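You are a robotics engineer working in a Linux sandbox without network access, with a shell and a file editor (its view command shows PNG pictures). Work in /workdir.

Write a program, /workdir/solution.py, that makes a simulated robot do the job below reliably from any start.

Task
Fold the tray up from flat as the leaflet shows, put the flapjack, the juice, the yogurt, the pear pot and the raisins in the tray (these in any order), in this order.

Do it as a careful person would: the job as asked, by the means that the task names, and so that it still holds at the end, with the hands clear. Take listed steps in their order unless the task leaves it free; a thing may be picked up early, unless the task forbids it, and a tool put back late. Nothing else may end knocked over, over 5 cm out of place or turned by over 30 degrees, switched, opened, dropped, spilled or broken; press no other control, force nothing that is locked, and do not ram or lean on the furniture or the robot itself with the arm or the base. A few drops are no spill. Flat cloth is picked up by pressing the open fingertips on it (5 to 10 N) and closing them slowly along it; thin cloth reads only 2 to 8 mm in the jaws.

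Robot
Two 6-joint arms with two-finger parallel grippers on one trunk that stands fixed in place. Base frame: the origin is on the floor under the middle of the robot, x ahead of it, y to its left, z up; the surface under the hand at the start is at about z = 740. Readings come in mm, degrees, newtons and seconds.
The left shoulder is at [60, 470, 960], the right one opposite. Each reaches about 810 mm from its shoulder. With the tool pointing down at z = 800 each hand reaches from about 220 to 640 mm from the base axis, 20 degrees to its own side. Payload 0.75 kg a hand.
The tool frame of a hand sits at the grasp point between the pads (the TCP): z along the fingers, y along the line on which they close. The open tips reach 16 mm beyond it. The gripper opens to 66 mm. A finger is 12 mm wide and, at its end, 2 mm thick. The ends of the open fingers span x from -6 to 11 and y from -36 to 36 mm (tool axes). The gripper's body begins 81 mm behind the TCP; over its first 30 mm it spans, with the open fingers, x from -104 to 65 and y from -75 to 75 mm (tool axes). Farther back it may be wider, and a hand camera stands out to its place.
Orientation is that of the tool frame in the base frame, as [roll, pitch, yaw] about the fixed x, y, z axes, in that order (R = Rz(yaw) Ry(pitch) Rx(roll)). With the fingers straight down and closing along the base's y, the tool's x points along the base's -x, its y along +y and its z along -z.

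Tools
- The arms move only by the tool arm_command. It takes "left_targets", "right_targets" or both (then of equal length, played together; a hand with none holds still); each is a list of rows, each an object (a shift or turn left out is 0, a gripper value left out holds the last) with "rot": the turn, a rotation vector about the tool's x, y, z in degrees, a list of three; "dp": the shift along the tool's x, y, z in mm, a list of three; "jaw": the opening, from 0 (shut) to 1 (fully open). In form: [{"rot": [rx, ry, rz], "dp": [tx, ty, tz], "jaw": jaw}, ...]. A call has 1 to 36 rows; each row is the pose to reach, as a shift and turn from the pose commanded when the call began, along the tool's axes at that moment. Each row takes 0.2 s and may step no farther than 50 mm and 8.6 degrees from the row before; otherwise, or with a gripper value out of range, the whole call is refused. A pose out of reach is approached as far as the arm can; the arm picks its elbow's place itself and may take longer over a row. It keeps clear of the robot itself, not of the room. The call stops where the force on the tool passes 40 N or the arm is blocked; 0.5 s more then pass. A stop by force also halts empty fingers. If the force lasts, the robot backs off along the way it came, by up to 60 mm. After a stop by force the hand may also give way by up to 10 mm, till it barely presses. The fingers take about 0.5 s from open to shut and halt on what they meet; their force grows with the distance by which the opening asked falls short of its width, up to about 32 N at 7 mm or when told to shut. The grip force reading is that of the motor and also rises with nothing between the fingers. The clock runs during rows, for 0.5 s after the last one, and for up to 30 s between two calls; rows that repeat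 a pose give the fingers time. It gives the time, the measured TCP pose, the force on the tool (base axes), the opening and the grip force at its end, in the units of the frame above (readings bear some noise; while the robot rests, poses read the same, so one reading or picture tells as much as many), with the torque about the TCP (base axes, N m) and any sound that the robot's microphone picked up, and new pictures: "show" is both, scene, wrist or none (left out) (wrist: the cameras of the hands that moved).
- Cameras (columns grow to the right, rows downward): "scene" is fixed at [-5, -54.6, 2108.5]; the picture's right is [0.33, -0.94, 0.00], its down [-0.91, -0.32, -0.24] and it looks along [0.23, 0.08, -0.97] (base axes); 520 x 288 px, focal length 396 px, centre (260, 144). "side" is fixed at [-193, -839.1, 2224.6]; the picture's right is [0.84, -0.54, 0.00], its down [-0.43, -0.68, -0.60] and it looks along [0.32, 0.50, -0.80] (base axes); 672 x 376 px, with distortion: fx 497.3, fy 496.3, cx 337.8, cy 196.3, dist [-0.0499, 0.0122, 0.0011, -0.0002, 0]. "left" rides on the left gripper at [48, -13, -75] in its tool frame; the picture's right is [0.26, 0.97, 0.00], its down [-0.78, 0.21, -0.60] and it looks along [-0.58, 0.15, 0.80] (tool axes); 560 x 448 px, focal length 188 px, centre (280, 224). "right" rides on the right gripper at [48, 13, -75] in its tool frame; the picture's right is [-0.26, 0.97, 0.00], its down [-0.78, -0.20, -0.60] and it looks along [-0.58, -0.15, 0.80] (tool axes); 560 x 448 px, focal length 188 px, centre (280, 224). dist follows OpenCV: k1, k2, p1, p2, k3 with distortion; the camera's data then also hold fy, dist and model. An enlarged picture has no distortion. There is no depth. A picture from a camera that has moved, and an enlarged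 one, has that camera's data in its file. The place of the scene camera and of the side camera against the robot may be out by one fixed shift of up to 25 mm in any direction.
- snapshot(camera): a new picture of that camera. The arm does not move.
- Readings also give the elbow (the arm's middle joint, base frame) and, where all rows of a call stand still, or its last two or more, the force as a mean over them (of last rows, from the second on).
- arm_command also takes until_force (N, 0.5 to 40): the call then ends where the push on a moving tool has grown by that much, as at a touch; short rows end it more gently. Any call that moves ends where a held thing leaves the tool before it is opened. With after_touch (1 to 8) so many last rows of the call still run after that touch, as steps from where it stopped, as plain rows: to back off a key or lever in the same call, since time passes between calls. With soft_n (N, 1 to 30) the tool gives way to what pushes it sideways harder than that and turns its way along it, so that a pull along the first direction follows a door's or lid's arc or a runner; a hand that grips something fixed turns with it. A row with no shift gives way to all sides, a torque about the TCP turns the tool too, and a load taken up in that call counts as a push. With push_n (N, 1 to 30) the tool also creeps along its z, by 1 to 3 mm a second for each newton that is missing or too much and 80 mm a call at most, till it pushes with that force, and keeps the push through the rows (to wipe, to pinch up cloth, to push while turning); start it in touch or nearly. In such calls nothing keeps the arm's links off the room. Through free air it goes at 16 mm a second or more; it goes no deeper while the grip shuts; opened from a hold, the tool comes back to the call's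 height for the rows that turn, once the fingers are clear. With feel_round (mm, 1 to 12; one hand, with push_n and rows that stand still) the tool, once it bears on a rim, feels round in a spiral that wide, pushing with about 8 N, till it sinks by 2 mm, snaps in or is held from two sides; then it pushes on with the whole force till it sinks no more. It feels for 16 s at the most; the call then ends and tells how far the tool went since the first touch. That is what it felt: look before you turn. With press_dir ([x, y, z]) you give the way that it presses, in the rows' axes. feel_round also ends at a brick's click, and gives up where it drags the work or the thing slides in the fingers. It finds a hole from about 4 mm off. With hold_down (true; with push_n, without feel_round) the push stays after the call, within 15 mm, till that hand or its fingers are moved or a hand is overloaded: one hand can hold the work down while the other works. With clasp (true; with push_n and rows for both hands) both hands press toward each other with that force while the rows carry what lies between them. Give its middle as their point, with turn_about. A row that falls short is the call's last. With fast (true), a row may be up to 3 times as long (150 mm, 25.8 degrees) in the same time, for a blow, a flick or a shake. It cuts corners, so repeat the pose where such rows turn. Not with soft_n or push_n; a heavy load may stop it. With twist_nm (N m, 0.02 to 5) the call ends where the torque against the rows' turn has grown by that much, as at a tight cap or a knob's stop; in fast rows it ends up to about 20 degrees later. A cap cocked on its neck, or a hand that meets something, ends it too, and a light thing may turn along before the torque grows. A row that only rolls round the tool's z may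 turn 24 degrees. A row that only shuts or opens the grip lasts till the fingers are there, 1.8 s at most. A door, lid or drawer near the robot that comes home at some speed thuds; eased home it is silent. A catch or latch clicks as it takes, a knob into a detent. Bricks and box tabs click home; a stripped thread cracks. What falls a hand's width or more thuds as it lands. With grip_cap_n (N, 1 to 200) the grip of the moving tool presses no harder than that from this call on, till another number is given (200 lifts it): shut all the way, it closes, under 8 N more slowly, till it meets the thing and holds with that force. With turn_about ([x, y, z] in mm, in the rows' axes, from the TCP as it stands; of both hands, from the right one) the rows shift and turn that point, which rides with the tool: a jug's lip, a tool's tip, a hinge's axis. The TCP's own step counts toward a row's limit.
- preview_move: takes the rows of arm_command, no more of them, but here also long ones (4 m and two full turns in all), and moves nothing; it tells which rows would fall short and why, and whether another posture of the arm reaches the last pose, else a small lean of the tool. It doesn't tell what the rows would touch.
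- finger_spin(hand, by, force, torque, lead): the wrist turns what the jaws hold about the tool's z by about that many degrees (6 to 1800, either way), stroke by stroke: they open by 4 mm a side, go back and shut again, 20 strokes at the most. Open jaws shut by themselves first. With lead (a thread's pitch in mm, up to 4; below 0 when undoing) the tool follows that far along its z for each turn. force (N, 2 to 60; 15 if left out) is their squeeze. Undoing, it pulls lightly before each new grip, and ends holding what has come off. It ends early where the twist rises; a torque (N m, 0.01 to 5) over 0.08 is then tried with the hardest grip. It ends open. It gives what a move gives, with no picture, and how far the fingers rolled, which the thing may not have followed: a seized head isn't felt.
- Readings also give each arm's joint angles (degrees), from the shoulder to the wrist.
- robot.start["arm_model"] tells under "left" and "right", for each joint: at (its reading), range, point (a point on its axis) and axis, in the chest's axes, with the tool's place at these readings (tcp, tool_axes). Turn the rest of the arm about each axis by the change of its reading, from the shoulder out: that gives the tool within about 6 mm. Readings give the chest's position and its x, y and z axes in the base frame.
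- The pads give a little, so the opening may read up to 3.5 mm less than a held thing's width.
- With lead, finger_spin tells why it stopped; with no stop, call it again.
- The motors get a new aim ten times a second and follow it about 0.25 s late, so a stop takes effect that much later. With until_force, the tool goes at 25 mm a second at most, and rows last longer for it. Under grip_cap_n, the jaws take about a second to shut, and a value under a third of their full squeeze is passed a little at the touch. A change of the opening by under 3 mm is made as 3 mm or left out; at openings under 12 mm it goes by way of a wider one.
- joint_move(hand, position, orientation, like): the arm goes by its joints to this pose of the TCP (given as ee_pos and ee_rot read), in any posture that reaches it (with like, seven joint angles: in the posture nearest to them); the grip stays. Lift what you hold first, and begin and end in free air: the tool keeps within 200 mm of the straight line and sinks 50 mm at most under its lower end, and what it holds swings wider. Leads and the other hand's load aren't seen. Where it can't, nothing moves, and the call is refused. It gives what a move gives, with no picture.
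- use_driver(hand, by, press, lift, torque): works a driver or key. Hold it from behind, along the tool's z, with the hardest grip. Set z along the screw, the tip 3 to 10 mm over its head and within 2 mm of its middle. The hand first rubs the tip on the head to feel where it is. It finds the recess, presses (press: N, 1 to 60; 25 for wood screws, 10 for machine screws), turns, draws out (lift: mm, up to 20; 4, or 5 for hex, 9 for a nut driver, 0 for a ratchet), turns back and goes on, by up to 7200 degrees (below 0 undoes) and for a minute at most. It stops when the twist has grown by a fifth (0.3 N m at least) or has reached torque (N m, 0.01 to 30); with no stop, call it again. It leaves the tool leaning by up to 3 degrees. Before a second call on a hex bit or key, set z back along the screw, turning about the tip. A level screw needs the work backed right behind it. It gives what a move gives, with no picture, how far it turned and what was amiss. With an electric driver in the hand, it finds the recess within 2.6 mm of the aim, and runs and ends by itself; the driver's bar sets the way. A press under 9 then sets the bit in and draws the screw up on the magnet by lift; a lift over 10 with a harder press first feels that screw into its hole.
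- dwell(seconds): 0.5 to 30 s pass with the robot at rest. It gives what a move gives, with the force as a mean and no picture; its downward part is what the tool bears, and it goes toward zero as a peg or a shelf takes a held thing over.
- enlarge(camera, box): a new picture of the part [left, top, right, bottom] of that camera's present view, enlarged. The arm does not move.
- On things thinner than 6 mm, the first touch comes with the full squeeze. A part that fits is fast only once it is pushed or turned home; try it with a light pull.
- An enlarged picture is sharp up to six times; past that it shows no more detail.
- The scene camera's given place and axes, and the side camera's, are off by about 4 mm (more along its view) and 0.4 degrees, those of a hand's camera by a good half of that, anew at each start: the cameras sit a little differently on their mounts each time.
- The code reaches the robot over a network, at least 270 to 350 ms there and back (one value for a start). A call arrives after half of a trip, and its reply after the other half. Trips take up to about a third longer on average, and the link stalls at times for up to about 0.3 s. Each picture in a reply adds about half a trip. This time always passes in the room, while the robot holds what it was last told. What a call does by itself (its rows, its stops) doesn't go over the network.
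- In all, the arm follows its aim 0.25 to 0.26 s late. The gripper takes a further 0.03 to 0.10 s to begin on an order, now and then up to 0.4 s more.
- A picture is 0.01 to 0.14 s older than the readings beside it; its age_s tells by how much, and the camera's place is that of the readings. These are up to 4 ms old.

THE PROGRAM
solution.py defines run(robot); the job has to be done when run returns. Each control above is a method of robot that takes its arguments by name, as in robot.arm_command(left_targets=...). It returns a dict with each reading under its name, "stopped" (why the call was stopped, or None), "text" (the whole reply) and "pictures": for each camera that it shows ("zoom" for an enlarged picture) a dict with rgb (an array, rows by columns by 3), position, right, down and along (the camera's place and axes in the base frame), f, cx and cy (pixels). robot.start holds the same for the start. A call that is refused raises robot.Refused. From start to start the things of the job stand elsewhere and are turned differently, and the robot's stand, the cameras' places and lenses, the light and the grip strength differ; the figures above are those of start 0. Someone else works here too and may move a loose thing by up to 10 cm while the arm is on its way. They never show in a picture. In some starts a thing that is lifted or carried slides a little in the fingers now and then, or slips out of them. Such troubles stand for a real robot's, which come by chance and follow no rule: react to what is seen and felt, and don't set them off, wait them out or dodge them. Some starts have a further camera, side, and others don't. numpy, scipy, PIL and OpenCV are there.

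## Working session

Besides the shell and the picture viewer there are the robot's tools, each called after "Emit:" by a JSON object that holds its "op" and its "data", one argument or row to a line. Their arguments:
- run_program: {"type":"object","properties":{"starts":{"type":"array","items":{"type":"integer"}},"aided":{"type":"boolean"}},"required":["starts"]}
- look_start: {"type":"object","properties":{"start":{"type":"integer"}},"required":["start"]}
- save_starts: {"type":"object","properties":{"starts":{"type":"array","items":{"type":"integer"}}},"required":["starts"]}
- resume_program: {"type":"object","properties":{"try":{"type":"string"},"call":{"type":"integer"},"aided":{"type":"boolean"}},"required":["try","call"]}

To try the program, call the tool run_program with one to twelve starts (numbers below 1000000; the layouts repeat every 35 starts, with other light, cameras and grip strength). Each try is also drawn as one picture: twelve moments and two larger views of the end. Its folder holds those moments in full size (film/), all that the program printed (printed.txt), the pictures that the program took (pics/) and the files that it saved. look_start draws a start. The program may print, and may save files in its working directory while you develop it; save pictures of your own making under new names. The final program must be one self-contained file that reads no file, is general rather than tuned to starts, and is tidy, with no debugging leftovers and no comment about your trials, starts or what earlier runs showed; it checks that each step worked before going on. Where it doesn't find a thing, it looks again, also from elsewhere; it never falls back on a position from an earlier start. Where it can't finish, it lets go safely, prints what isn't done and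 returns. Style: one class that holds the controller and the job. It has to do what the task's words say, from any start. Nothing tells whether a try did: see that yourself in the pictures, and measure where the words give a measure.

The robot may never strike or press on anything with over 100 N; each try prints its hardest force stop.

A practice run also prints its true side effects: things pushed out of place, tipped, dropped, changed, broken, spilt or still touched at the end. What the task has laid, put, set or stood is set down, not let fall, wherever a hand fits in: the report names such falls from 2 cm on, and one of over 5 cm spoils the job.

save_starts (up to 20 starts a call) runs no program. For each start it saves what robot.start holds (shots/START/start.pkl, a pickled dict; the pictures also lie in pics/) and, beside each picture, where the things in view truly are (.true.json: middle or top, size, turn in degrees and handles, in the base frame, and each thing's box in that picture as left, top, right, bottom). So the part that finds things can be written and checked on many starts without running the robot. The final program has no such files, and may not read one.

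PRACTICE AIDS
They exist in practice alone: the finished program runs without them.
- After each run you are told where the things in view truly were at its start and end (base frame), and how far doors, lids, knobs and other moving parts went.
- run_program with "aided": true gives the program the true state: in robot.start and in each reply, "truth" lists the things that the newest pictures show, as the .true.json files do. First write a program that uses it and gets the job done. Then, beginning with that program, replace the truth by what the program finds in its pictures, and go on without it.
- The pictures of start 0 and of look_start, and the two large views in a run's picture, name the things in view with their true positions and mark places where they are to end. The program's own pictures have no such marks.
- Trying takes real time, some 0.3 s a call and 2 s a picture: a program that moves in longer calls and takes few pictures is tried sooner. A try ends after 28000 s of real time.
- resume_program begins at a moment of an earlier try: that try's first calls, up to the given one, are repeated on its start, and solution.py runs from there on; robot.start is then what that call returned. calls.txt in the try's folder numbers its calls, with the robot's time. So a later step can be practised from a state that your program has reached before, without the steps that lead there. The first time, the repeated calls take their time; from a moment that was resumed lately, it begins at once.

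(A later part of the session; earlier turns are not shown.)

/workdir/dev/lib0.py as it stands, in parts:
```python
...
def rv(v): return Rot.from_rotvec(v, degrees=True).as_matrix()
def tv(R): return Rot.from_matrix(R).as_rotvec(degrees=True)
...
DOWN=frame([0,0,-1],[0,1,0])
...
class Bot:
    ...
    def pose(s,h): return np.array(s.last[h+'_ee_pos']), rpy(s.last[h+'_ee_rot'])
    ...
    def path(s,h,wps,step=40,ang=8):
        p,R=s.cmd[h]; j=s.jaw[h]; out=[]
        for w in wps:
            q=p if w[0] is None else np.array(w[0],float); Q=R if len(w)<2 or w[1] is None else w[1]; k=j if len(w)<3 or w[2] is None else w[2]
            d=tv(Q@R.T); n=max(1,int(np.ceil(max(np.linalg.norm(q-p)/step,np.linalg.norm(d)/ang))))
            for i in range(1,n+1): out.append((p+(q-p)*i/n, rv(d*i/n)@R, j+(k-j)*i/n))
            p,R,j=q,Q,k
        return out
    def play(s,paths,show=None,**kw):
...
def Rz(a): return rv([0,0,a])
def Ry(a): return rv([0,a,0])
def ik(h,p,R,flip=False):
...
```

View /workdir/v/m.png

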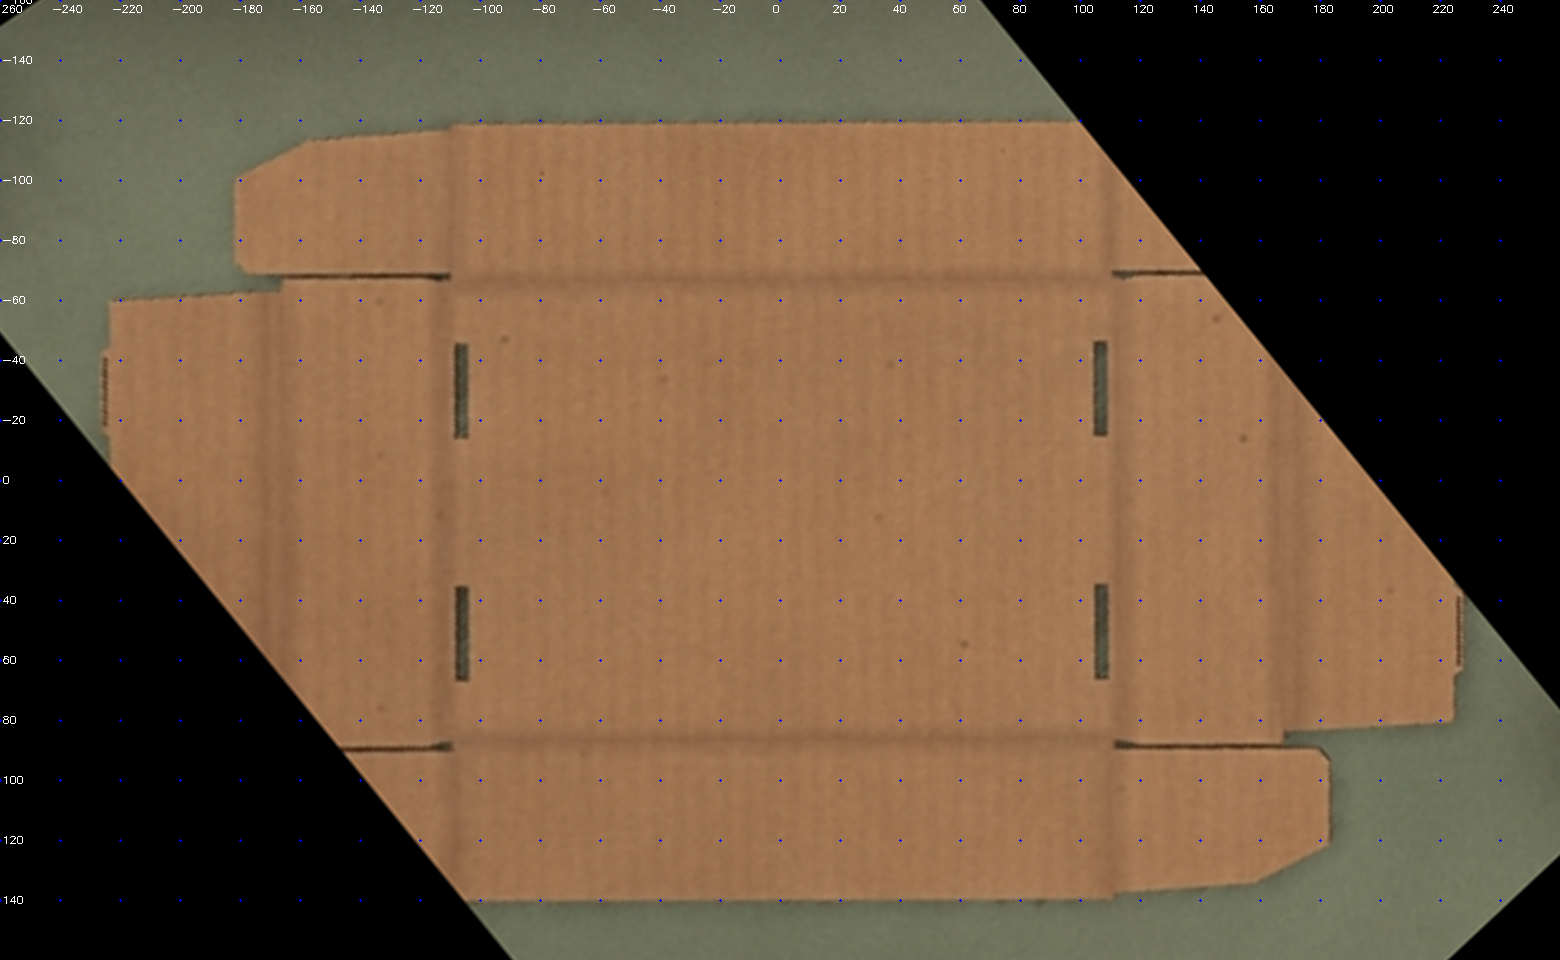

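```bash
cd /workdir; cat > dev/pnp0.py <<'E'
from scipy.optimize import least_squares
from scipy.ndimage import map_coordinates
QUAD=[(0,129.8),(110,129.8),(110,127.8),(158,123.7),(182.5,111.5),(182.5,83),(179,79.2),(167,79.2),(167,73.7),(224.5,71),(224.5,56),None,(224.5,24),(224.5,0)]
SLOT=[(104.3,24.6),(108.8,24.6),(108.8,56.2),(104.3,56.2),(104.3,24.6)]
def outline(step=5):
    P=[];N=[]
    for poly in (QUAD,SLOT):
        for a,c in zip(poly,poly[1:]):
            if a is None or c is None: continue
            a=np.array(a,float);c=np.array(c,float); L=np.linalg.norm(c-a)
            if L<4: continue
            n=max(1,int(L/step)); d=(c-a)/L
            for i in range(n):
                for sx in (1,-1):
                    for sy in (1,-1):
                        p=a+(c-a)*(i+.5)/n; P.append([p[0]*sx,p[1]*sy,2.9]); N.append([-d[1]*sx,d[0]*sy,0])
    return np.array(P),np.array(N)
OP,ON=outline()
def cam_of(pic): return np.array(pic['position']), Rot.from_matrix(np.column_stack([pic['right'],pic['down'],pic['along']])).as_matrix()
def proj(pic,c,R,P):
    d=(P-c)@R; z=np.maximum(d[:,2],1e-3)
    return np.stack([pic['cx']+pic['f']*d[:,0]/z-.5,pic['cy']+pic['f']*d[:,1]/z-.5],-1),d[:,2]
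def classes(rgb):
    f=cv2.GaussianBlur(rgb.astype(np.float32),(0,0),0.7); r,g,b=f[...,0],f[...,1],f[...,2]; s=r+g+b+1
    k=(r-g)/s; card=(k>0.045)&(k<0.2)&(g>b*1.12)&(r>70)
    green=(k<0.012)&(g>b*1.04)&(g>45)
    return card.astype(np.float32),green.astype(np.float32),f
def pnp(pic,Tc,TR,dbg=None):
    c,R=cam_of(pic); c0,R0=c,R; card,green,f=classes(pic['rgb']); H,W=card.shape
    P=OP@TR.T+Tc; N=ON@TR.T
    for rng in (45,30,16,8,4,3):
        uv,z=proj(pic,c,R,P); t=proj(pic,c,R,P+np.cross(N,[0,0,1.]))[0]-uv; t/=np.linalg.norm(t,axis=1)[:,None]+1e-9
        n=np.stack([t[:,1],-t[:,0]],1); n*=np.sign(np.sum(n*(proj(pic,c,R,P+N)[0]-uv),1))[:,None]
        ok=(z>20)&(uv[:,0]>3)&(uv[:,0]<W-4)&(uv[:,1]>3)&(uv[:,1]<H-4)
        s=np.arange(-rng-6,rng+6.1,0.5); S=uv[:,None]+s[None,:,None]*n[:,None]
        g=lambda im: map_coordinates(im,[S[...,1],S[...,0]],order=1,cval=0)
        C,G,Rr=g(card),g(green),g(f[...,0])
        m=len(s); idx=np.arange(12,m-12)
        side=(np.sum((c-P)*N,1)>0)
        sc=np.mean([C[:,idx-k] for k in (2,3,4,5)],0)*np.max([G[:,idx+k] for k in (3,5,8,11)],0)*(1-np.mean([C[:,idx+k] for k in (2,3)],0))
        grad=(Rr[:,idx-1]-Rr[:,idx+1])
        val=(sc>0.7)*grad*np.exp(-(s[idx]/rng)**2)
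        j=val.argmax(1); ok&=val.max(1)>3
        ar=np.arange(len(P)); jj=np.clip(j,1,len(idx)-2); a,b_,d=grad[ar,jj-1],grad[ar,jj],grad[ar,jj+1]
        off=s[idx][j]+0.5*np.clip(0.5*(a-d)/np.minimum(a-2*b_+d,-1e-3),-1,1)
        Q=uv+off[:,None]*n
        def res(x):
            cc=c+x[:3]; RR=rv(x[3:])@R
            return np.concatenate([np.sum((proj(pic,cc,RR,P[ok])[0]-Q[ok])*n[ok],1),(cc-c0)/30,tv(RR@R0.T)/10])
        r=least_squares(res,np.zeros(6),loss='cauchy',f_scale=max(0.5,rng/6)); c=c+r.x[:3]; R=rv(r.x[3:])@R
    e=r.fun[:-6]
    if dbg is not None:
        im=cv2.resize(pic['rgb'],None,fx=2,fy=2); uv,z=proj(pic,c,R,P)
        for p,o in zip(uv[z>20],ok[z>20]): cv2.circle(im,(int(p[0]*2+1),int(p[1]*2+1)),2,(0,0,255) if o else (255,0,0),-1)
        dbg.append(im)
    return c,R,np.median(np.abs(e)),int(np.sum(np.abs(e)<1)),int(ok.sum())
def true_tool(pic,pose,Tc,TR,dbg=None):
    c,R,e,n,m=pnp(pic,Tc,TR,dbg); c0,R0=cam_of(pic); D=R@R0.T
    return c+D@(pose[0]-c0), D@pose[1], e,n,m
E
cat > dev/t1.py <<'E'
import sys; sys.path.insert(0,'dev')
from lib0 import *
exec(open('dev/pnp0.py').read())
dbg=[]
for st in (31,4):
  out,c,R=pickle.load(open(f'runs/010_start{st}/cal.pkl','rb'))
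  for o in out[5:]:
    p,Q,e,n,m=true_tool(o[1],o[2],c,R,dbg)
    print(st,o[0],'dp',p-o[2][0],'drot base',tv(Q@o[2][1].T),'tool',tv(o[2][1].T@Q),'dp tool',o[2][1].T@(p-o[2][0]),round(e,2),n,m)
cv2.imwrite('v/m.png',cv2.resize(np.vstack([np.hstack(dbg[i:i+3]) for i in (0,3,6)]),None,fx=.46,fy=.46,interpolation=cv2.INTER_AREA)[...,::-1])
E
python3 dev/t1.py
```

```text
31 right dp [ 5.4 -4.1 -3.2] drot base [-2.2 -0.4 -1.3] tool [ 2.2 -0.4  1.3] dp tool [-5.3 -4.1  3.3] 0.11 103 104
31 right dp [ 7.3 -2.7 -2.5] drot base [-1.9  0.5 -1. ] tool [2.  0.5 1. ] dp tool [-7.3 -2.7  2.5] 0.16 84 87
31 right dp [ 5.7 -1.6 -2.9] drot base [-2.1  0.1 -0.6] tool [2.1 0.1 0.6] dp tool [-5.6 -1.6  3. ] 0.16 94 98
31 right dp [ 3.3  1.1 -3.5] drot base [-2.3 -0.3 -0.5] tool [0.3 2.2 0.6] dp tool [-1.2 -3.3  3.4] 0.21 195 197
31 right dp [ 3.9 -4.8 -2.9] drot base [-1.8 -0.4 -0.2] tool [ 0.6 -1.8  0.2] dp tool [-6.1  1.   2.9] 0.18 84 85
31 right dp [ 0.8 -4.1 -3.1] drot base [-2.  -0.5 -0.5] tool [-0.5 -2.   0.5] dp tool [-4.1  0.7  3.1] 0.12 99 99
31 right dp [-0.6  2.6 -6.1] drot base [-1.6  1.5  0.5] tool [1.6 1.5 0.3] dp tool [ 0.7 -0.8  6.6] 0.08 110 113
31 right dp [-4.2  0.2 -7.3] drot base [-1.3  1.1  0.6] tool [ 1.3 -1.3  0. ] dp tool [-3.4 -4.3  6.4] 0.12 118 119
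31 right dp [-1.5  5.9 -4.3] drot base [-1.7  1.5  0.6] tool [-0.5  2.3  0.2] dp tool [-1.7  2.8  6.6] 0.13 130 130
31 left dp [2.4 1.4 0.3] drot base [ 2.1 -0.7 -1.7] tool [-2.1 -0.7  1.7] dp tool [-2.4  1.4 -0.3] 0.13 98 98
31 left dp [6.3 0.  2. ] drot base [ 2.1  0.6 -1.6] tool [-2.1  0.6  1.6] dp tool [-6.3 -0.  -1.9] 0.07 63 64
31 left dp [ 4.2 -0.   1.1] drot base [ 2.2  0.1 -1.9] tool [-2.2  0.1  1.9] dp tool [-4.2 -0.1 -1.1] 0.13 60 62
31 left dp [ 0.4  2.1 -0.1] drot base [ 1.8 -0.5 -2.4] tool [-0.5  1.8  2.4] dp tool [2.1 0.4 0.1] 0.14 115 116
31 left dp [ 4.1  3.3 -0. ] drot base [ 2.  -0.8 -2.8] tool [-0.2 -2.2  2.8] dp tool [-4.9 -1.9  0.1] 0.19 60 60
31 left dp [4.7 5.7 0.3] drot base [ 1.7 -0.2 -2. ] tool [ 0.2 -1.7  2. ] dp tool [-5.7 -4.7 -0.3] 0.18 61 61
31 left dp [-1.8 -2.5 -1.2] drot base [ 1.9 -0.8 -2.6] tool [-1.9  0.6  2.6] dp tool [ 1.8 -1.5  2.2] 0.09 93 93
31 left dp [-0.8  2.6 -3. ] drot base [ 1.7 -1.  -3. ] tool [-0.7 -1.7  3.1] dp tool [-3.7  0.8  1.3] 0.12 65 66
31 left dp [ 121.2  -21.6 -110.8] drot base [-21.   -5.4 -28.4] tool [ 19.  -13.1  27.3] dp tool [-28.4 124.  106. ] 0.28 53 60
4 right dp [-0.7 -5.6  0.4] drot base [ 3.5  3.5 -5.3] tool [-3.5  3.5  5.3] dp tool [ 0.7 -5.6 -0.4] 0.14 135 138
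4 right dp [ 1.5 -1.6  3. ] drot base [ 3.1  3.4 -6.5] tool [-3.   3.4  6.5] dp tool [-1.5 -1.5 -3. ] 0.14 97 97
4 right dp [ 2.3 -1.8  2.9] drot base [ 3.   3.2 -6.9] tool [-3.   3.2  7. ] dp tool [-2.3 -1.8 -2.9] 0.17 88 92
4 right dp [ 0.4 -2.  -0.5] drot base [ 2.4  3.2 -7.8] tool [-3.4 -2.5  7.8] dp tool [ 2.  -0.5  0.5] 0.14 172 175
4 right dp [ 0.7 -2.7  0.1] drot base [ 2.6  3.1 -6.5] tool [1.4 4.  6.4] dp tool [-2.7 -0.7 -0.1] 0.16 91 91
4 right dp [ 0.2 -2.8 -0.2] drot base [ 3.2  3.2 -6.3] tool [3.2 3.2 6.4] dp tool [-2.8  0.2  0.2] 0.13 97 99
4 right dp [ 9.5 -2.3  5.6] drot base [ 2.9  4.5 -6.9] tool [-3.   0.5  8.2] dp tool [-9.4  0.9 -6.2] 0.12 103 103
4 right dp [ 8.9 -4.1  4.8] drot base [ 3.1  4.3 -6.4] tool [0.5 3.3 7.6] dp tool [-1.2  8.8 -6.4] 0.09 133 133
4 right dp [ 8.8 -1.8  6.2] drot base [ 2.9  4.7 -7.3] tool [-1.9 -2.4  8.6] dp tool [-5.7 -6.6 -6.4] 0.12 141 142
4 left dp [ 1.2 -6.3 -1.7] drot base [-0.5 -3.2 -6.2] tool [ 0.5 -3.2  6.2] dp tool [-1.2 -6.3  1.7] 0.1 108 109
4 left dp [ 2.  -6.9  3.5] drot base [-0.5 -2.7 -6.4] tool [ 0.5 -2.6  6.4] dp tool [-2.  -6.9 -3.4] 0.07 70 70
4 left dp [ 0.6 -7.2  0.7] drot base [-0.5 -2.9 -6.7] tool [ 0.6 -2.8  6.7] dp tool [-0.6 -7.2 -0.6] 0.14 93 95
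4 left dp [ -1.  -11.9  -2.2] drot base [-1.  -3.  -6.4] tool [-3.2 -1.   6.4] dp tool [-11.9  -1.1   2. ] 0.2 170 170
4 left dp [-3.1 -5.9 -1.5] drot base [-1.4 -2.7 -7.7] tool [ 3.1 -0.3  7.7] dp tool [ 6.7 -0.3  1.4] 0.13 80 80
4 left dp [-5.6 -5.1 -1.6] drot base [-1.  -3.4 -7.6] tool [3.3 1.  7.6] dp tool [5.1 5.6 1.6] 0.11 80 81
4 left dp [ 0.5 -2.5 -2.6] drot base [ 1.2 -6.2 -4.3] tool [-1.  -3.2  6.9] dp tool [-0.3 -0.9  3.5] 0.09 97 98
4 left dp [-3.3 -1.6 -2.7] drot base [ 0.5 -6.3 -5. ] tool [ 2.9 -0.3  7.5] dp tool [0.1 3.4 3. ] 0.12 119 119
4 left dp [-0.3 -5.9 -0.4] drot base [ 1.1 -6.  -3.9] tool [-3.2 -0.9  6.5] dp tool [-4.  -2.8  3.3] 0.09 127 127
```

View /workdir/v/m.png

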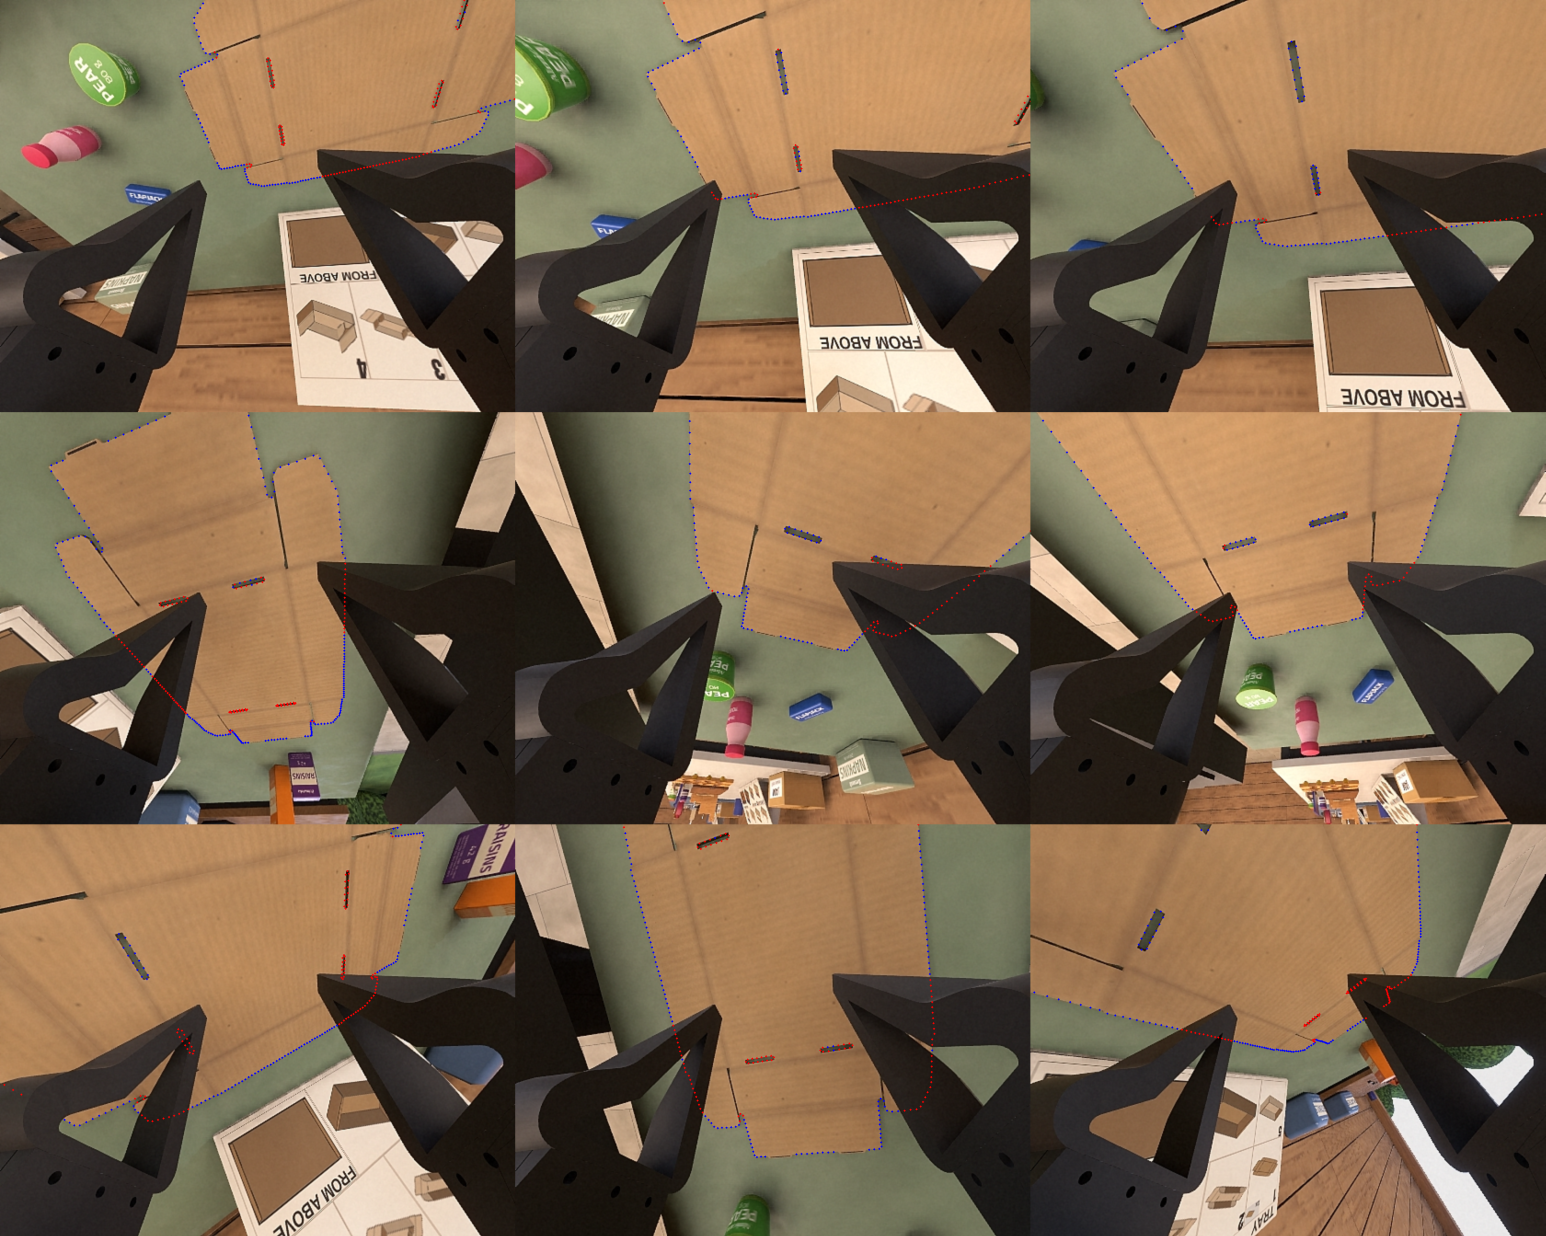

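```bash
cd /workdir; cat >> dev/lib0.py <<'E'
def fk(h,q):
    sg=1 if h=='right' else -1
    R=Rz(sg*q[0])@Ry(q[1]); p=np.array([60,-470*sg,960.])+R@[59.6,0,300]
    R=R@Ry(q[2]); p=p+R@[0,0,300.]; R=R@Rz(sg*q[3])@Ry(q[4])@Rz(sg*q[5])
    return p+R@[0,0,200.],R
E
cat > dev/t2.py <<'E'
import sys; sys.path.insert(0,'dev')
from lib0 import *
exec(open('dev/pnp0.py').read())
np.set_printoptions(precision=2)
for st in (31,4):
  out,c,R=pickle.load(open(f'runs/010_start{st}/cal.pkl','rb'))
  for h in ('right','left'):
    D=[]
    for o in out[5:]:
        if o[0]!=h: continue
        p,Q,e,n,m=true_tool(o[1],o[2],c,R)
        if np.linalg.norm(p-o[2][0])<30: D.append((ik(h,*o[2]),p,Q,np.delete(o[3],2)))
    print('ik vs joint',np.abs([d[0]-d[3] for d in D]).max(0))
    for mode in (0,1,2):
        def res(x):
            r=[]
            for q,p,Q,_ in D:
                a,A=fk(h,q+x[:6]); a=a+A@x[6:9]*(mode>0)+x[12:15]*(mode>1); A=A@rv(x[9:12]*(mode>0))
                r+=list(a-p)+list(tv(A@Q.T)*3)
            return np.concatenate([r,x[:6]/10,x[6:9]/3,x[9:12]/.3,x[12:]/8])
        r=least_squares(res,np.zeros(15)); e=r.fun[:-15].reshape(-1,6)
        print(st,h,mode,r.x,'rms',np.sqrt((e**2).mean(0))/[1,1,1,3,3,3])
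E
python3 dev/t2.py
```

```text
ik vs joint [0.06 0.09 0.12 0.27 0.14 0.26]
31 right 0 [ 0.29  1.37 -1.63 -2.09  1.75  2.07  0.    0.    0.    0.    0.    0.    0.    0.    0.  ] rms [2.01 2.29 0.9  0.28 0.27 0.16]
31 right 1 [ 0.52  0.87 -1.27 -2.19  1.68  2.36 -3.31 -0.68  2.4  -0.09  0.25  0.    0.    0.    0.  ] rms [0.75 0.58 0.43 0.17 0.2  0.19]
31 right 2 [ 0.64 -0.5   0.4  -2.15  1.4   2.41 -3.33 -0.82  2.41 -0.11  0.24  0.    5.74  4.02 -2.92] rms [0.7  0.43 0.22 0.12 0.2  0.16]
ik vs joint [0.07 0.13 0.2  0.1  0.15 0.09]
31 left 0 [ 0.16  0.88 -1.69 -1.67  2.04 -1.35  0.    0.    0.    0.    0.    0.    0.    0.    0.  ] rms [1.84 2.36 0.86 0.25 0.43 0.33]
31 left 1 [ 0.27  0.54 -1.13 -1.75  1.87 -1.23 -2.05 -2.47  0.22 -0.03  0.09  0.    0.    0.    0.  ] rms [1.36 0.72 0.71 0.2  0.42 0.33]
31 left 2 [ 0.2  -1.5   1.4  -1.73  1.43 -1.33 -2.08 -2.24  1.06 -0.01  0.1   0.    4.72 -6.79 -4.99] rms [1.24 0.62 0.57 0.17 0.4  0.31]
ik vs joint [0.06 0.11 0.15 0.17 0.18 0.18]
4 right 0 [-2.   -0.2   0.26  4.8   0.18  2.7   0.    0.    0.    0.    0.    0.    0.    0.    0.  ] rms [0.74 1.73 1.23 0.25 0.19 0.42]
4 right 1 [-1.99 -0.6   0.45  4.73  0.25  2.78 -0.83 -0.01  2.7  -0.04  0.12  0.    0.    0.    0.  ] rms [0.55 1.37 1.2  0.16 0.18 0.45]
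4 right 2 [-1.61 -2.36  1.97  4.77  0.36  3.16 -0.93 -0.07  0.66  0.02  0.09  0.    6.69  2.14 -9.68] rms [0.3  1.19 1.04 0.13 0.14 0.45]
ik vs joint [0.07 0.12 0.12 0.13 0.13 0.13]
4 left 0 [ 1.33 -0.7   1.5  -1.88 -3.64 -4.57  0.    0.    0.    0.    0.    0.    0.    0.    0.  ] rms [2.29 2.33 1.76 0.27 0.34 0.53]
4 left 1 [ 1.58 -0.89  1.71 -1.86 -3.89 -4.34 -2.8   2.32  0.55 -0.26  0.2   0.    0.    0.    0.  ] rms [1.02 0.81 1.56 0.18 0.38 0.49]
4 left 2 [ 0.16 -1.37  2.12 -1.87 -3.6  -5.68 -2.89  2.19  0.69 -0.14  0.24  0.01 -7.43 -9.74 -1.73] rms [0.77 0.37 1.54 0.1  0.19 0.49]
```

```bash
cd /workdir; cat > dev/e6.py <<'E'
def run(robot):
    b=Bot(robot); rng=np.random.default_rng(1); out=[]
    b.play({'left':b.path('left',[([330,200,1000],DOWN)]),'right':b.path('right',[([330,-200,1000],DOWN)])})
    for i in range(45):
        paths={}
        for h,sg in (('left',1),('right',-1)):
            if i%3==0:
                p=np.array([rng.uniform(280,450),sg*rng.uniform(150,250),rng.uniform(890,960)]); R=rv([rng.uniform(-20,20),rng.uniform(-20,20),0])@Rz(rng.uniform(-30,30))@DOWN
            else:
                p,R=fk(h,ik(h,*b.cmd[h])+rng.choice([-1,1],6)*rng.uniform(0.3,3.5,6))
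            paths[h]=b.path(h,[(p,R)],step=20,ang=5)
        r=b.play(paths)
        out.append({h:dict(qs=[ik(h,p,R) for p,R,j in paths[h]],q=np.delete(r[h+'_joint angles'],2),pose=b.pose(h),F=r[h+'_ft_force'],M=r[h+'_wrist_torque'],short='out of reach' in r['text']) for h in paths})
    pickle.dump(out,open('fr.pkl','wb'))
E
cat dev/lib0.py dev/e6.py > solution.py
```

```text
(no output)
```

Emit:
{"op": "run_program", "data": {
  "starts": [31,4]
}}

```text
start 31: the program ran to its end; ended at 80 s after 46 calls; force stops 0; side effects: none; picture: runs/011_start31/film.png
truly, at the start (base frame, mm): tray middle [396.0, -55.0, 741.0], turned -91.0 degrees; flapjack middle [475.0, -439.0, 751.0], turned 65.0 degrees; tray inside top [400.0, -55.0, 743.0], turned -91.0 degrees; juice middle [430.0, 334.0, 792.0], turned 59.0 degrees; yogurt middle [352.0, -473.0, 783.0], turned -104.0 degrees; pear pot middle [301.0, -353.0, 764.0], turned -169.0 degrees; raisins middle [366.0, 260.0, 776.0], turned 171.0 degrees; tray left outer wall middle [399.0, 85.0, 741.0], turned to 0.0 degrees (shut 90.0, open 0.0); tray right inner wall middle [392.0, -254.0, 741.0], turned to 0.0 degrees (shut 90.0, open 0.0); tray left front ear middle [297.0, 91.0, 741.0], turned to 0.0 degrees (shut 90.0, open 0.0); tray left wall top middle [399.0, 115.0, 741.0], turned to 0.0 degrees (shut 90.0, open 0.0); tray right wall top middle [392.0, -225.0, 741.0], turned to 0.0 degrees (shut 90.0, open 0.0); tray front wall middle [293.0, -53.0, 741.0], turned to 0.0 degrees (shut 90.0, open 0.0); tray left inner wall middle [400.0, 144.0, 741.0], turned to 0.0 degrees (shut 90.0, open 0.0); tray right outer wall middle [393.0, -195.0, 741.0], turned to 0.0 degrees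 (shut 90.0, open 0.0); tray right front ear middle [291.0, -198.0, 741.0], turned to 0.0 degrees (shut 90.0, open 0.0)
truly, at the end (base frame, mm): tray middle [396.0, -55.0, 741.0], turned -91.0 degrees; flapjack middle [475.0, -439.0, 751.0], turned 65.0 degrees; tray inside top [400.0, -55.0, 743.0], turned -91.0 degrees; juice middle [430.0, 334.0, 792.0], turned 59.0 degrees; yogurt middle [352.0, -473.0, 783.0], turned -104.0 degrees; pear pot middle [301.0, -353.0, 764.0], turned -169.0 degrees; raisins middle [366.0, 260.0, 776.0], turned 171.0 degrees; tray left front ear middle [297.0, 91.0, 741.0], turned to 0.0 degrees (shut 90.0, open 0.0); tray right inner wall middle [392.0, -254.0, 741.0], turned to 0.0 degrees (shut 90.0, open 0.0); tray right wall top middle [392.0, -225.0, 741.0], turned to 0.0 degrees (shut 90.0, open 0.0); tray right front ear middle [291.0, -198.0, 741.0], turned to 0.0 degrees (shut 90.0, open 0.0); tray right outer wall middle [393.0, -195.0, 741.0], turned to 0.0 degrees (shut 90.0, open 0.0); tray left inner wall middle [400.0, 144.0, 741.0], turned to 0.0 degrees (shut 90.0, open 0.0); tray left wall top middle [399.0, 115.0, 741.0], turned to 0.0 degrees (shut 90.0, open 0.0); tray left outer wall middle [399.0, 85.0, 741.0], turned to 0.0 degrees (shut 90.0, open 0.0); tray right back ear middle [495.0, -202.0, 741.0], turned to 0.0 degrees (shut 90.0, open 0.0)
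truly, parts that move: tray left outer wall turns from 90 (shut) to 0 (open) degrees: 0 at the start, 0 to 0 on the way, 0 at the end; tray right inner wall turns from 90 (shut) to 0 (open) degrees: 0 at the start, 0 to 0 on the way, 0 at the end; tray left front ear turns from 90 (shut) to 0 (open) degrees: 0 at the start, 0 to 0 on the way, 0 at the end; tray left wall top turns from 90 (shut) to 0 (open) degrees: 0 at the start, 0 to 0 on the way, 0 at the end; tray right wall top turns from 90 (shut) to 0 (open) degrees: 0 at the start, 0 to 0 on the way, 0 at the end; tray front wall turns from 90 (shut) to 0 (open) degrees: 0 at the start, 0 to 0 on the way, 0 at the end; tray left inner wall turns from 90 (shut) to 0 (open) degrees: 0 at the start, 0 to 0 on the way, 0 at the end; tray right outer wall turns from 90 (shut) to 0 (open) degrees: 0 at the start, 0 to 0 on the way, 0 at the end

start 4: the program ran to its end; ended at 79 s after 46 calls; force stops 0; side effects: none; picture: runs/011_start4/film.png
truly, at the start (base frame, mm): tray middle [399.0, 8.0, 741.0], turned -87.0 degrees; flapjack middle [351.0, -295.0, 751.0], turned 160.0 degrees; tray inside top [402.0, 8.0, 743.0], turned -87.0 degrees; juice middle [362.0, 314.0, 792.0], turned -126.0 degrees; yogurt middle [421.0, -471.0, 783.0], turned 13.0 degrees; pear pot middle [466.0, -293.0, 764.0], turned 93.0 degrees; raisins middle [253.0, 297.0, 776.0], turned -20.0 degrees; tray right wall top middle [406.0, -162.0, 741.0], turned to 0.0 degrees (shut 90.0, open 0.0); tray right inner wall middle [408.0, -191.0, 741.0], turned to 0.0 degrees (shut 90.0, open 0.0); tray right outer wall middle [405.0, -132.0, 741.0], turned to 0.0 degrees (shut 90.0, open 0.0); tray left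 front ear middle [290.0, 148.0, 741.0], turned to 0.0 degrees (shut 90.0, open 0.0); tray right front ear middle [303.0, -141.0, 741.0], turned to 0.0 degrees (shut 90.0, open 0.0); tray left outer wall middle [392.0, 148.0, 741.0], turned to 0.0 degrees (shut 90.0, open 0.0); tray left wall top middle [391.0, 178.0, 741.0], turned to 0.0 degrees (shut 90.0, open 0.0); tray left inner wall middle [389.0, 207.0, 741.0], turned to 0.0 degrees (shut 90.0, open 0.0); tray front wall middle [295.0, 3.0, 741.0], turned to 0.0 degrees (shut 90.0, open 0.0)
truly, at the end (base frame, mm): tray middle [399.0, 8.0, 741.0], turned -87.0 degrees; flapjack middle [351.0, -295.0, 751.0], turned 160.0 degrees; tray inside top [402.0, 8.0, 743.0], turned -87.0 degrees; juice middle [362.0, 314.0, 792.0], turned -126.0 degrees; yogurt middle [421.0, -471.0, 783.0], turned 13.0 degrees; pear pot middle [466.0, -293.0, 764.0], turned 93.0 degrees; raisins middle [253.0, 297.0, 776.0], turned -20.0 degrees; tray left front ear middle [290.0, 148.0, 741.0], turned to 0.0 degrees (shut 90.0, open 0.0); tray left wall top middle [391.0, 178.0, 741.0], turned to 0.0 degrees (shut 90.0, open 0.0); tray left inner wall middle [389.0, 207.0, 741.0], turned to 0.0 degrees (shut 90.0, open 0.0); tray left outer wall middle [392.0, 148.0, 741.0], turned to 0.0 degrees (shut 90.0, open 0.0); tray right inner wall middle [408.0, -191.0, 741.0], turned to 0.0 degrees (shut 90.0, open 0.0); tray right front ear middle [303.0, -141.0, 741.0], turned to 0.0 degrees (shut 90.0, open 0.0); tray right wall top middle [406.0, -162.0, 741.0], turned to 0.0 degrees (shut 90.0, open 0.0); tray right outer wall middle [405.0, -132.0, 741.0], turned to 0.0 degrees (shut 90.0, open 0.0); tray front wall middle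 [295.0, 3.0, 741.0], turned to 0.0 degrees (shut 90.0, open 0.0)
truly, parts that move: tray right wall top turns from 90 (shut) to 0 (open) degrees: 0 at the start, 0 to 0 on the way, 0 at the end; tray right inner wall turns from 90 (shut) to 0 (open) degrees: 0 at the start, 0 to 0 on the way, 0 at the end; tray right outer wall turns from 90 (shut) to 0 (open) degrees: 0 at the start, 0 to 0 on the way, 0 at the end; tray left front ear turns from 90 (shut) to 0 (open) degrees: 0 at the start, 0 to 0 on the way, 0 at the end; tray right front ear turns from 90 (shut) to 0 (open) degrees: 0 at the start, 0 to 0 on the way, 0 at the end; tray left outer wall turns from 90 (shut) to 0 (open) degrees: 0 at the start, 0 to 0 on the way, 0 at the end; tray left wall top turns from 90 (shut) to 0 (open) degrees: 0 at the start, 0 to 0 on the way, 0 at the end; tray left inner wall turns from 90 (shut) to 0 (open) degrees: 0 at the start, 0 to 0 on the way, 0 at the end
```

```bash
cd /workdir; cat > dev/plot.py <<'E'
import numpy as np, cv2
def scatter(series,w=260,h=220,title=''):
    im=np.full((h,w,3),255,np.uint8)
    X=np.concatenate([s[0] for s in series]);Y=np.concatenate([s[1] for s in series])
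    x0,x1,y0,y1=X.min(),X.max()+1e-9,Y.min(),Y.max()+1e-9
    f=lambda x,y:(int(10+(x-x0)/(x1-x0)*(w-20)),int(h-12-(y-y0)/(y1-y0)*(h-40)))
    if x0<0<x1: cv2.line(im,f(0,y0),f(0,y1),(200,200,200))
    if y0<0<y1: cv2.line(im,f(x0,0),f(x1,0),(200,200,200))
    for s,c in zip(series,[(255,0,0),(0,0,255),(0,160,0),(0,160,200),(200,0,200),(0,0,0)]*3):
        for x,y in zip(*s): cv2.circle(im,f(x,y),2,c,-1)
    cv2.putText(im,f'{title} x[{x0:.1f},{x1:.1f}]',(2,10),0,0.38,(0,0,0)); cv2.putText(im,f'y[{y0:.2f},{y1:.2f}]',(2,22),0,0.38,(0,0,0))
    cv2.rectangle(im,(0,0),(w-1,h-1),(0,0,0)); return im
E
cat > dev/t3.py <<'E'
import sys; sys.path.insert(0,'dev')
from lib0 import *
from plot import *
np.set_printoptions(precision=2)
def jac(h,q):
    p,R=fk(h,q); J=[]
    for i in range(6):
        d=np.zeros(6); d[i]=0.01; a,A=fk(h,q+d); J.append(np.concatenate([(a-p)/1000/np.radians(.01),tv(A@R.T)/.01]))
    return np.array(J).T
rows=[]
for st in (31,4):
    out=pickle.load(open(f'runs/011_start{st}/fr.pkl','rb')); S=[];S2=[]
    for h in ('right','left'):
        Q=np.array([ik(h,*o[h]['pose']) for o in out]); C=np.array([o[h]['qs'][-1] for o in out])
        print(sum(o[h]['short'] for o in out))
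        tau=np.array([jac(h,q).T@np.concatenate([o[h]['F'],o[h]['M']]) for q,o in zip(Q,out)])
        S.append((np.clip(C[1:]-Q[:-1],-5,5),(C-Q)[1:])); S2.append(((C-Q),tau))
        print(st,h,[np.polyfit((C-Q)[:,j],tau[:,j],1) for j in range(6)])
    rows.append(np.hstack([scatter([(a[:,j],b[:,j]) for a,b in S],title=f'{st} j{j} lag') for j in range(6)]))
    rows.append(np.hstack([scatter([(a[:,j],b[:,j]) for a,b in S2],title=f'{st} j{j} tau') for j in range(6)]))
cv2.imwrite('v/m.png',np.vstack(rows))
E
python3 dev/t3.py
```

```text
0
31 right [array([-0.4 , -0.02]), array([-0.2 ,  0.18]), array([-2.1 ,  0.04]), array([-0.  ,  0.01]), array([ 0.17, -0.08]), array([-0.01,  0.  ])]
0
31 left [array([-0.29,  0.02]), array([-0.29,  0.36]), array([-2.14, -0.21]), array([-0.01,  0.01]), array([-0.22,  0.02]), array([-0.01,  0.  ])]
0
4 right [array([-0.03,  0.  ]), array([-0.13,  0.25]), array([-2.46, -0.15]), array([0.06, 0.02]), array([ 0.5 , -0.08]), array([-0.02,  0.  ])]
0
4 left [array([-0.44, -0.02]), array([-0.23,  0.27]), array([-2.24, -0.02]), array([-0.06, -0.02]), array([-0.08, -0.01]), array([-0.02,  0.  ])]
```

View /workdir/v/m.png

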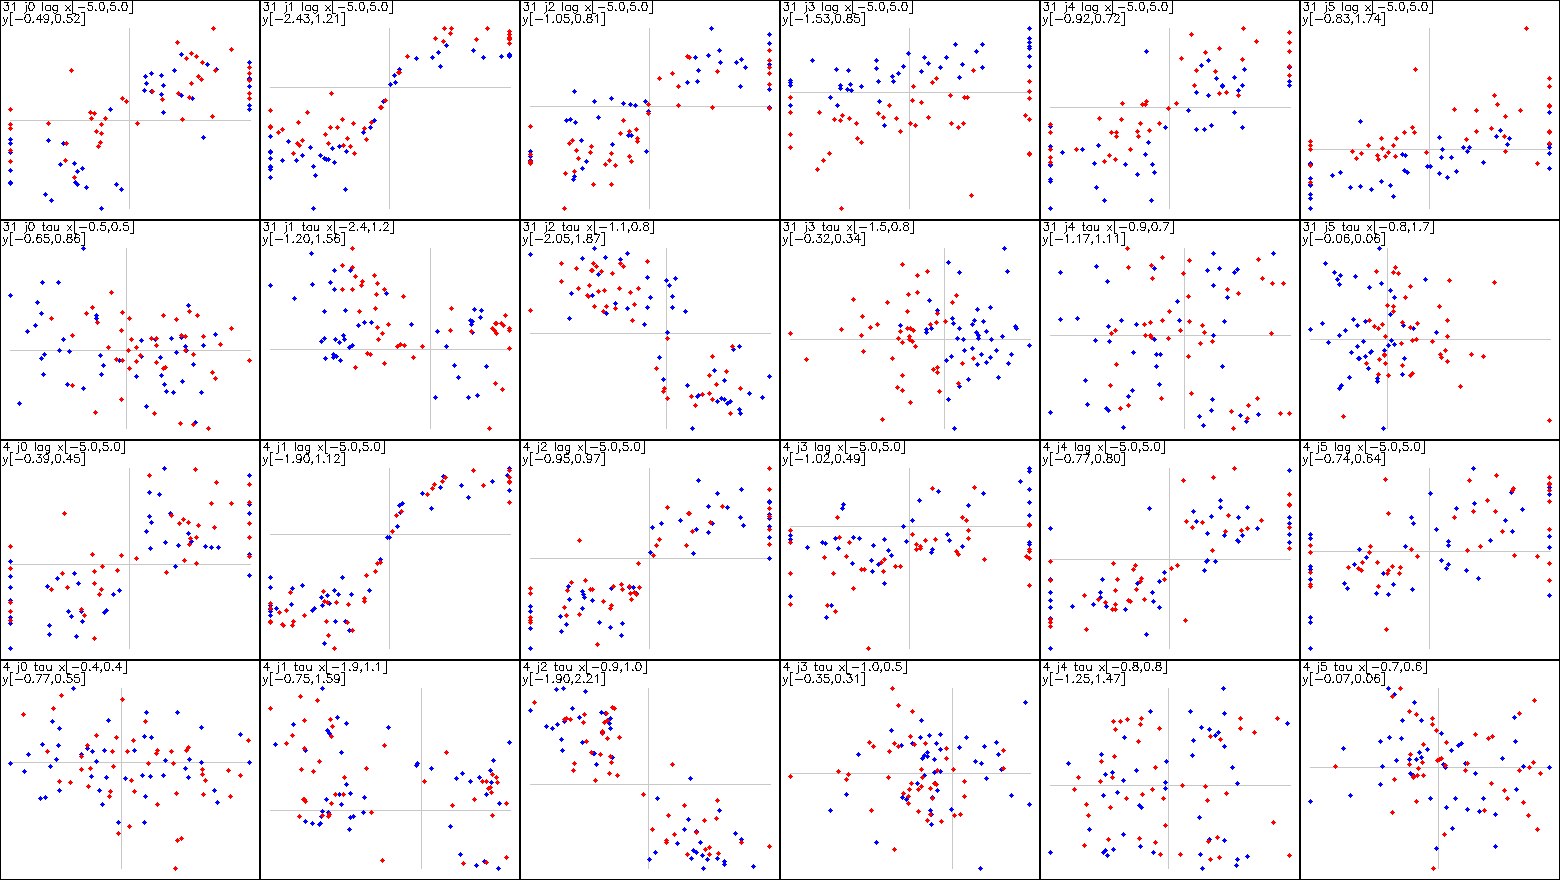

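```bash
cd /workdir; cat > dev/t4.py <<'E'
import sys; sys.path.insert(0,'dev')
from lib0 import *
from plot import *
from scipy.optimize import least_squares
np.set_printoptions(precision=2)
rows=[]
for st in (31,4):
    out=pickle.load(open(f'runs/011_start{st}/fr.pkl','rb'))
    for h in ('right','left'):
        Q=np.array([ik(h,*o[h]['pose']) for o in out])
        def res(x):
            E=[]
            for i in range(1,len(out)):
                q=Q[i-1].copy()
                for c in out[i][h]['qs']:
                    c=c+x[6:12]; q=np.clip(q,c-x[:6],c+x[:6])
                E.append(Q[i]-q)
            return np.array(E).ravel()
        r=least_squares(res,np.r_[np.ones(6)*.3,np.zeros(6)]); E=r.fun.reshape(-1,6)
        print(st,h,r.x,E.std(0))
        t=np.arange(1,len(out))
        rows.append(np.hstack([scatter([(t[t%3==0],E[t%3==0,j]),(t[t%3>0],E[t%3>0,j])],title=f'{st}{h} j{j}') for j in range(6)]))
        if st==4 and h=='left': print(np.corrcoef(E.T))
cv2.imwrite('v/m.png',np.vstack(rows))
E
python3 dev/t4.py
```

```text
31 right [ 0.23  1.07  0.36  0.19  0.35  0.19  0.04  0.41 -0.08 -0.32  0.19  0.21] [0.12 0.24 0.24 0.19 0.2  0.24]
31 left [ 0.14  0.99  0.41  0.13  0.33  0.23 -0.09 -0.07  0.11  0.38 -0.09 -0.29] [0.13 0.19 0.19 0.35 0.18 0.35]
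4 right [0.18 0.98 0.49 0.17 0.31 0.15 0.01 0.17 0.05 0.05 0.03 0.  ] [0.12 0.22 0.2  0.22 0.2  0.25]
4 left [ 0.14  1.12  0.43  0.13  0.32  0.2  -0.05  0.26 -0.03  0.24 -0.01 -0.11] [0.12 0.18 0.2  0.22 0.22 0.22]
[[ 1.    0.02  0.01 -0.56  0.03  0.63]
 [ 0.02  1.   -0.44  0.22  0.37 -0.13]
 [ 0.01 -0.44  1.    0.11 -0.71 -0.02]
 [-0.56  0.22  0.11  1.    0.   -0.78]
 [ 0.03  0.37 -0.71  0.    1.    0.02]
 [ 0.63 -0.13 -0.02 -0.78  0.02  1.  ]]
```

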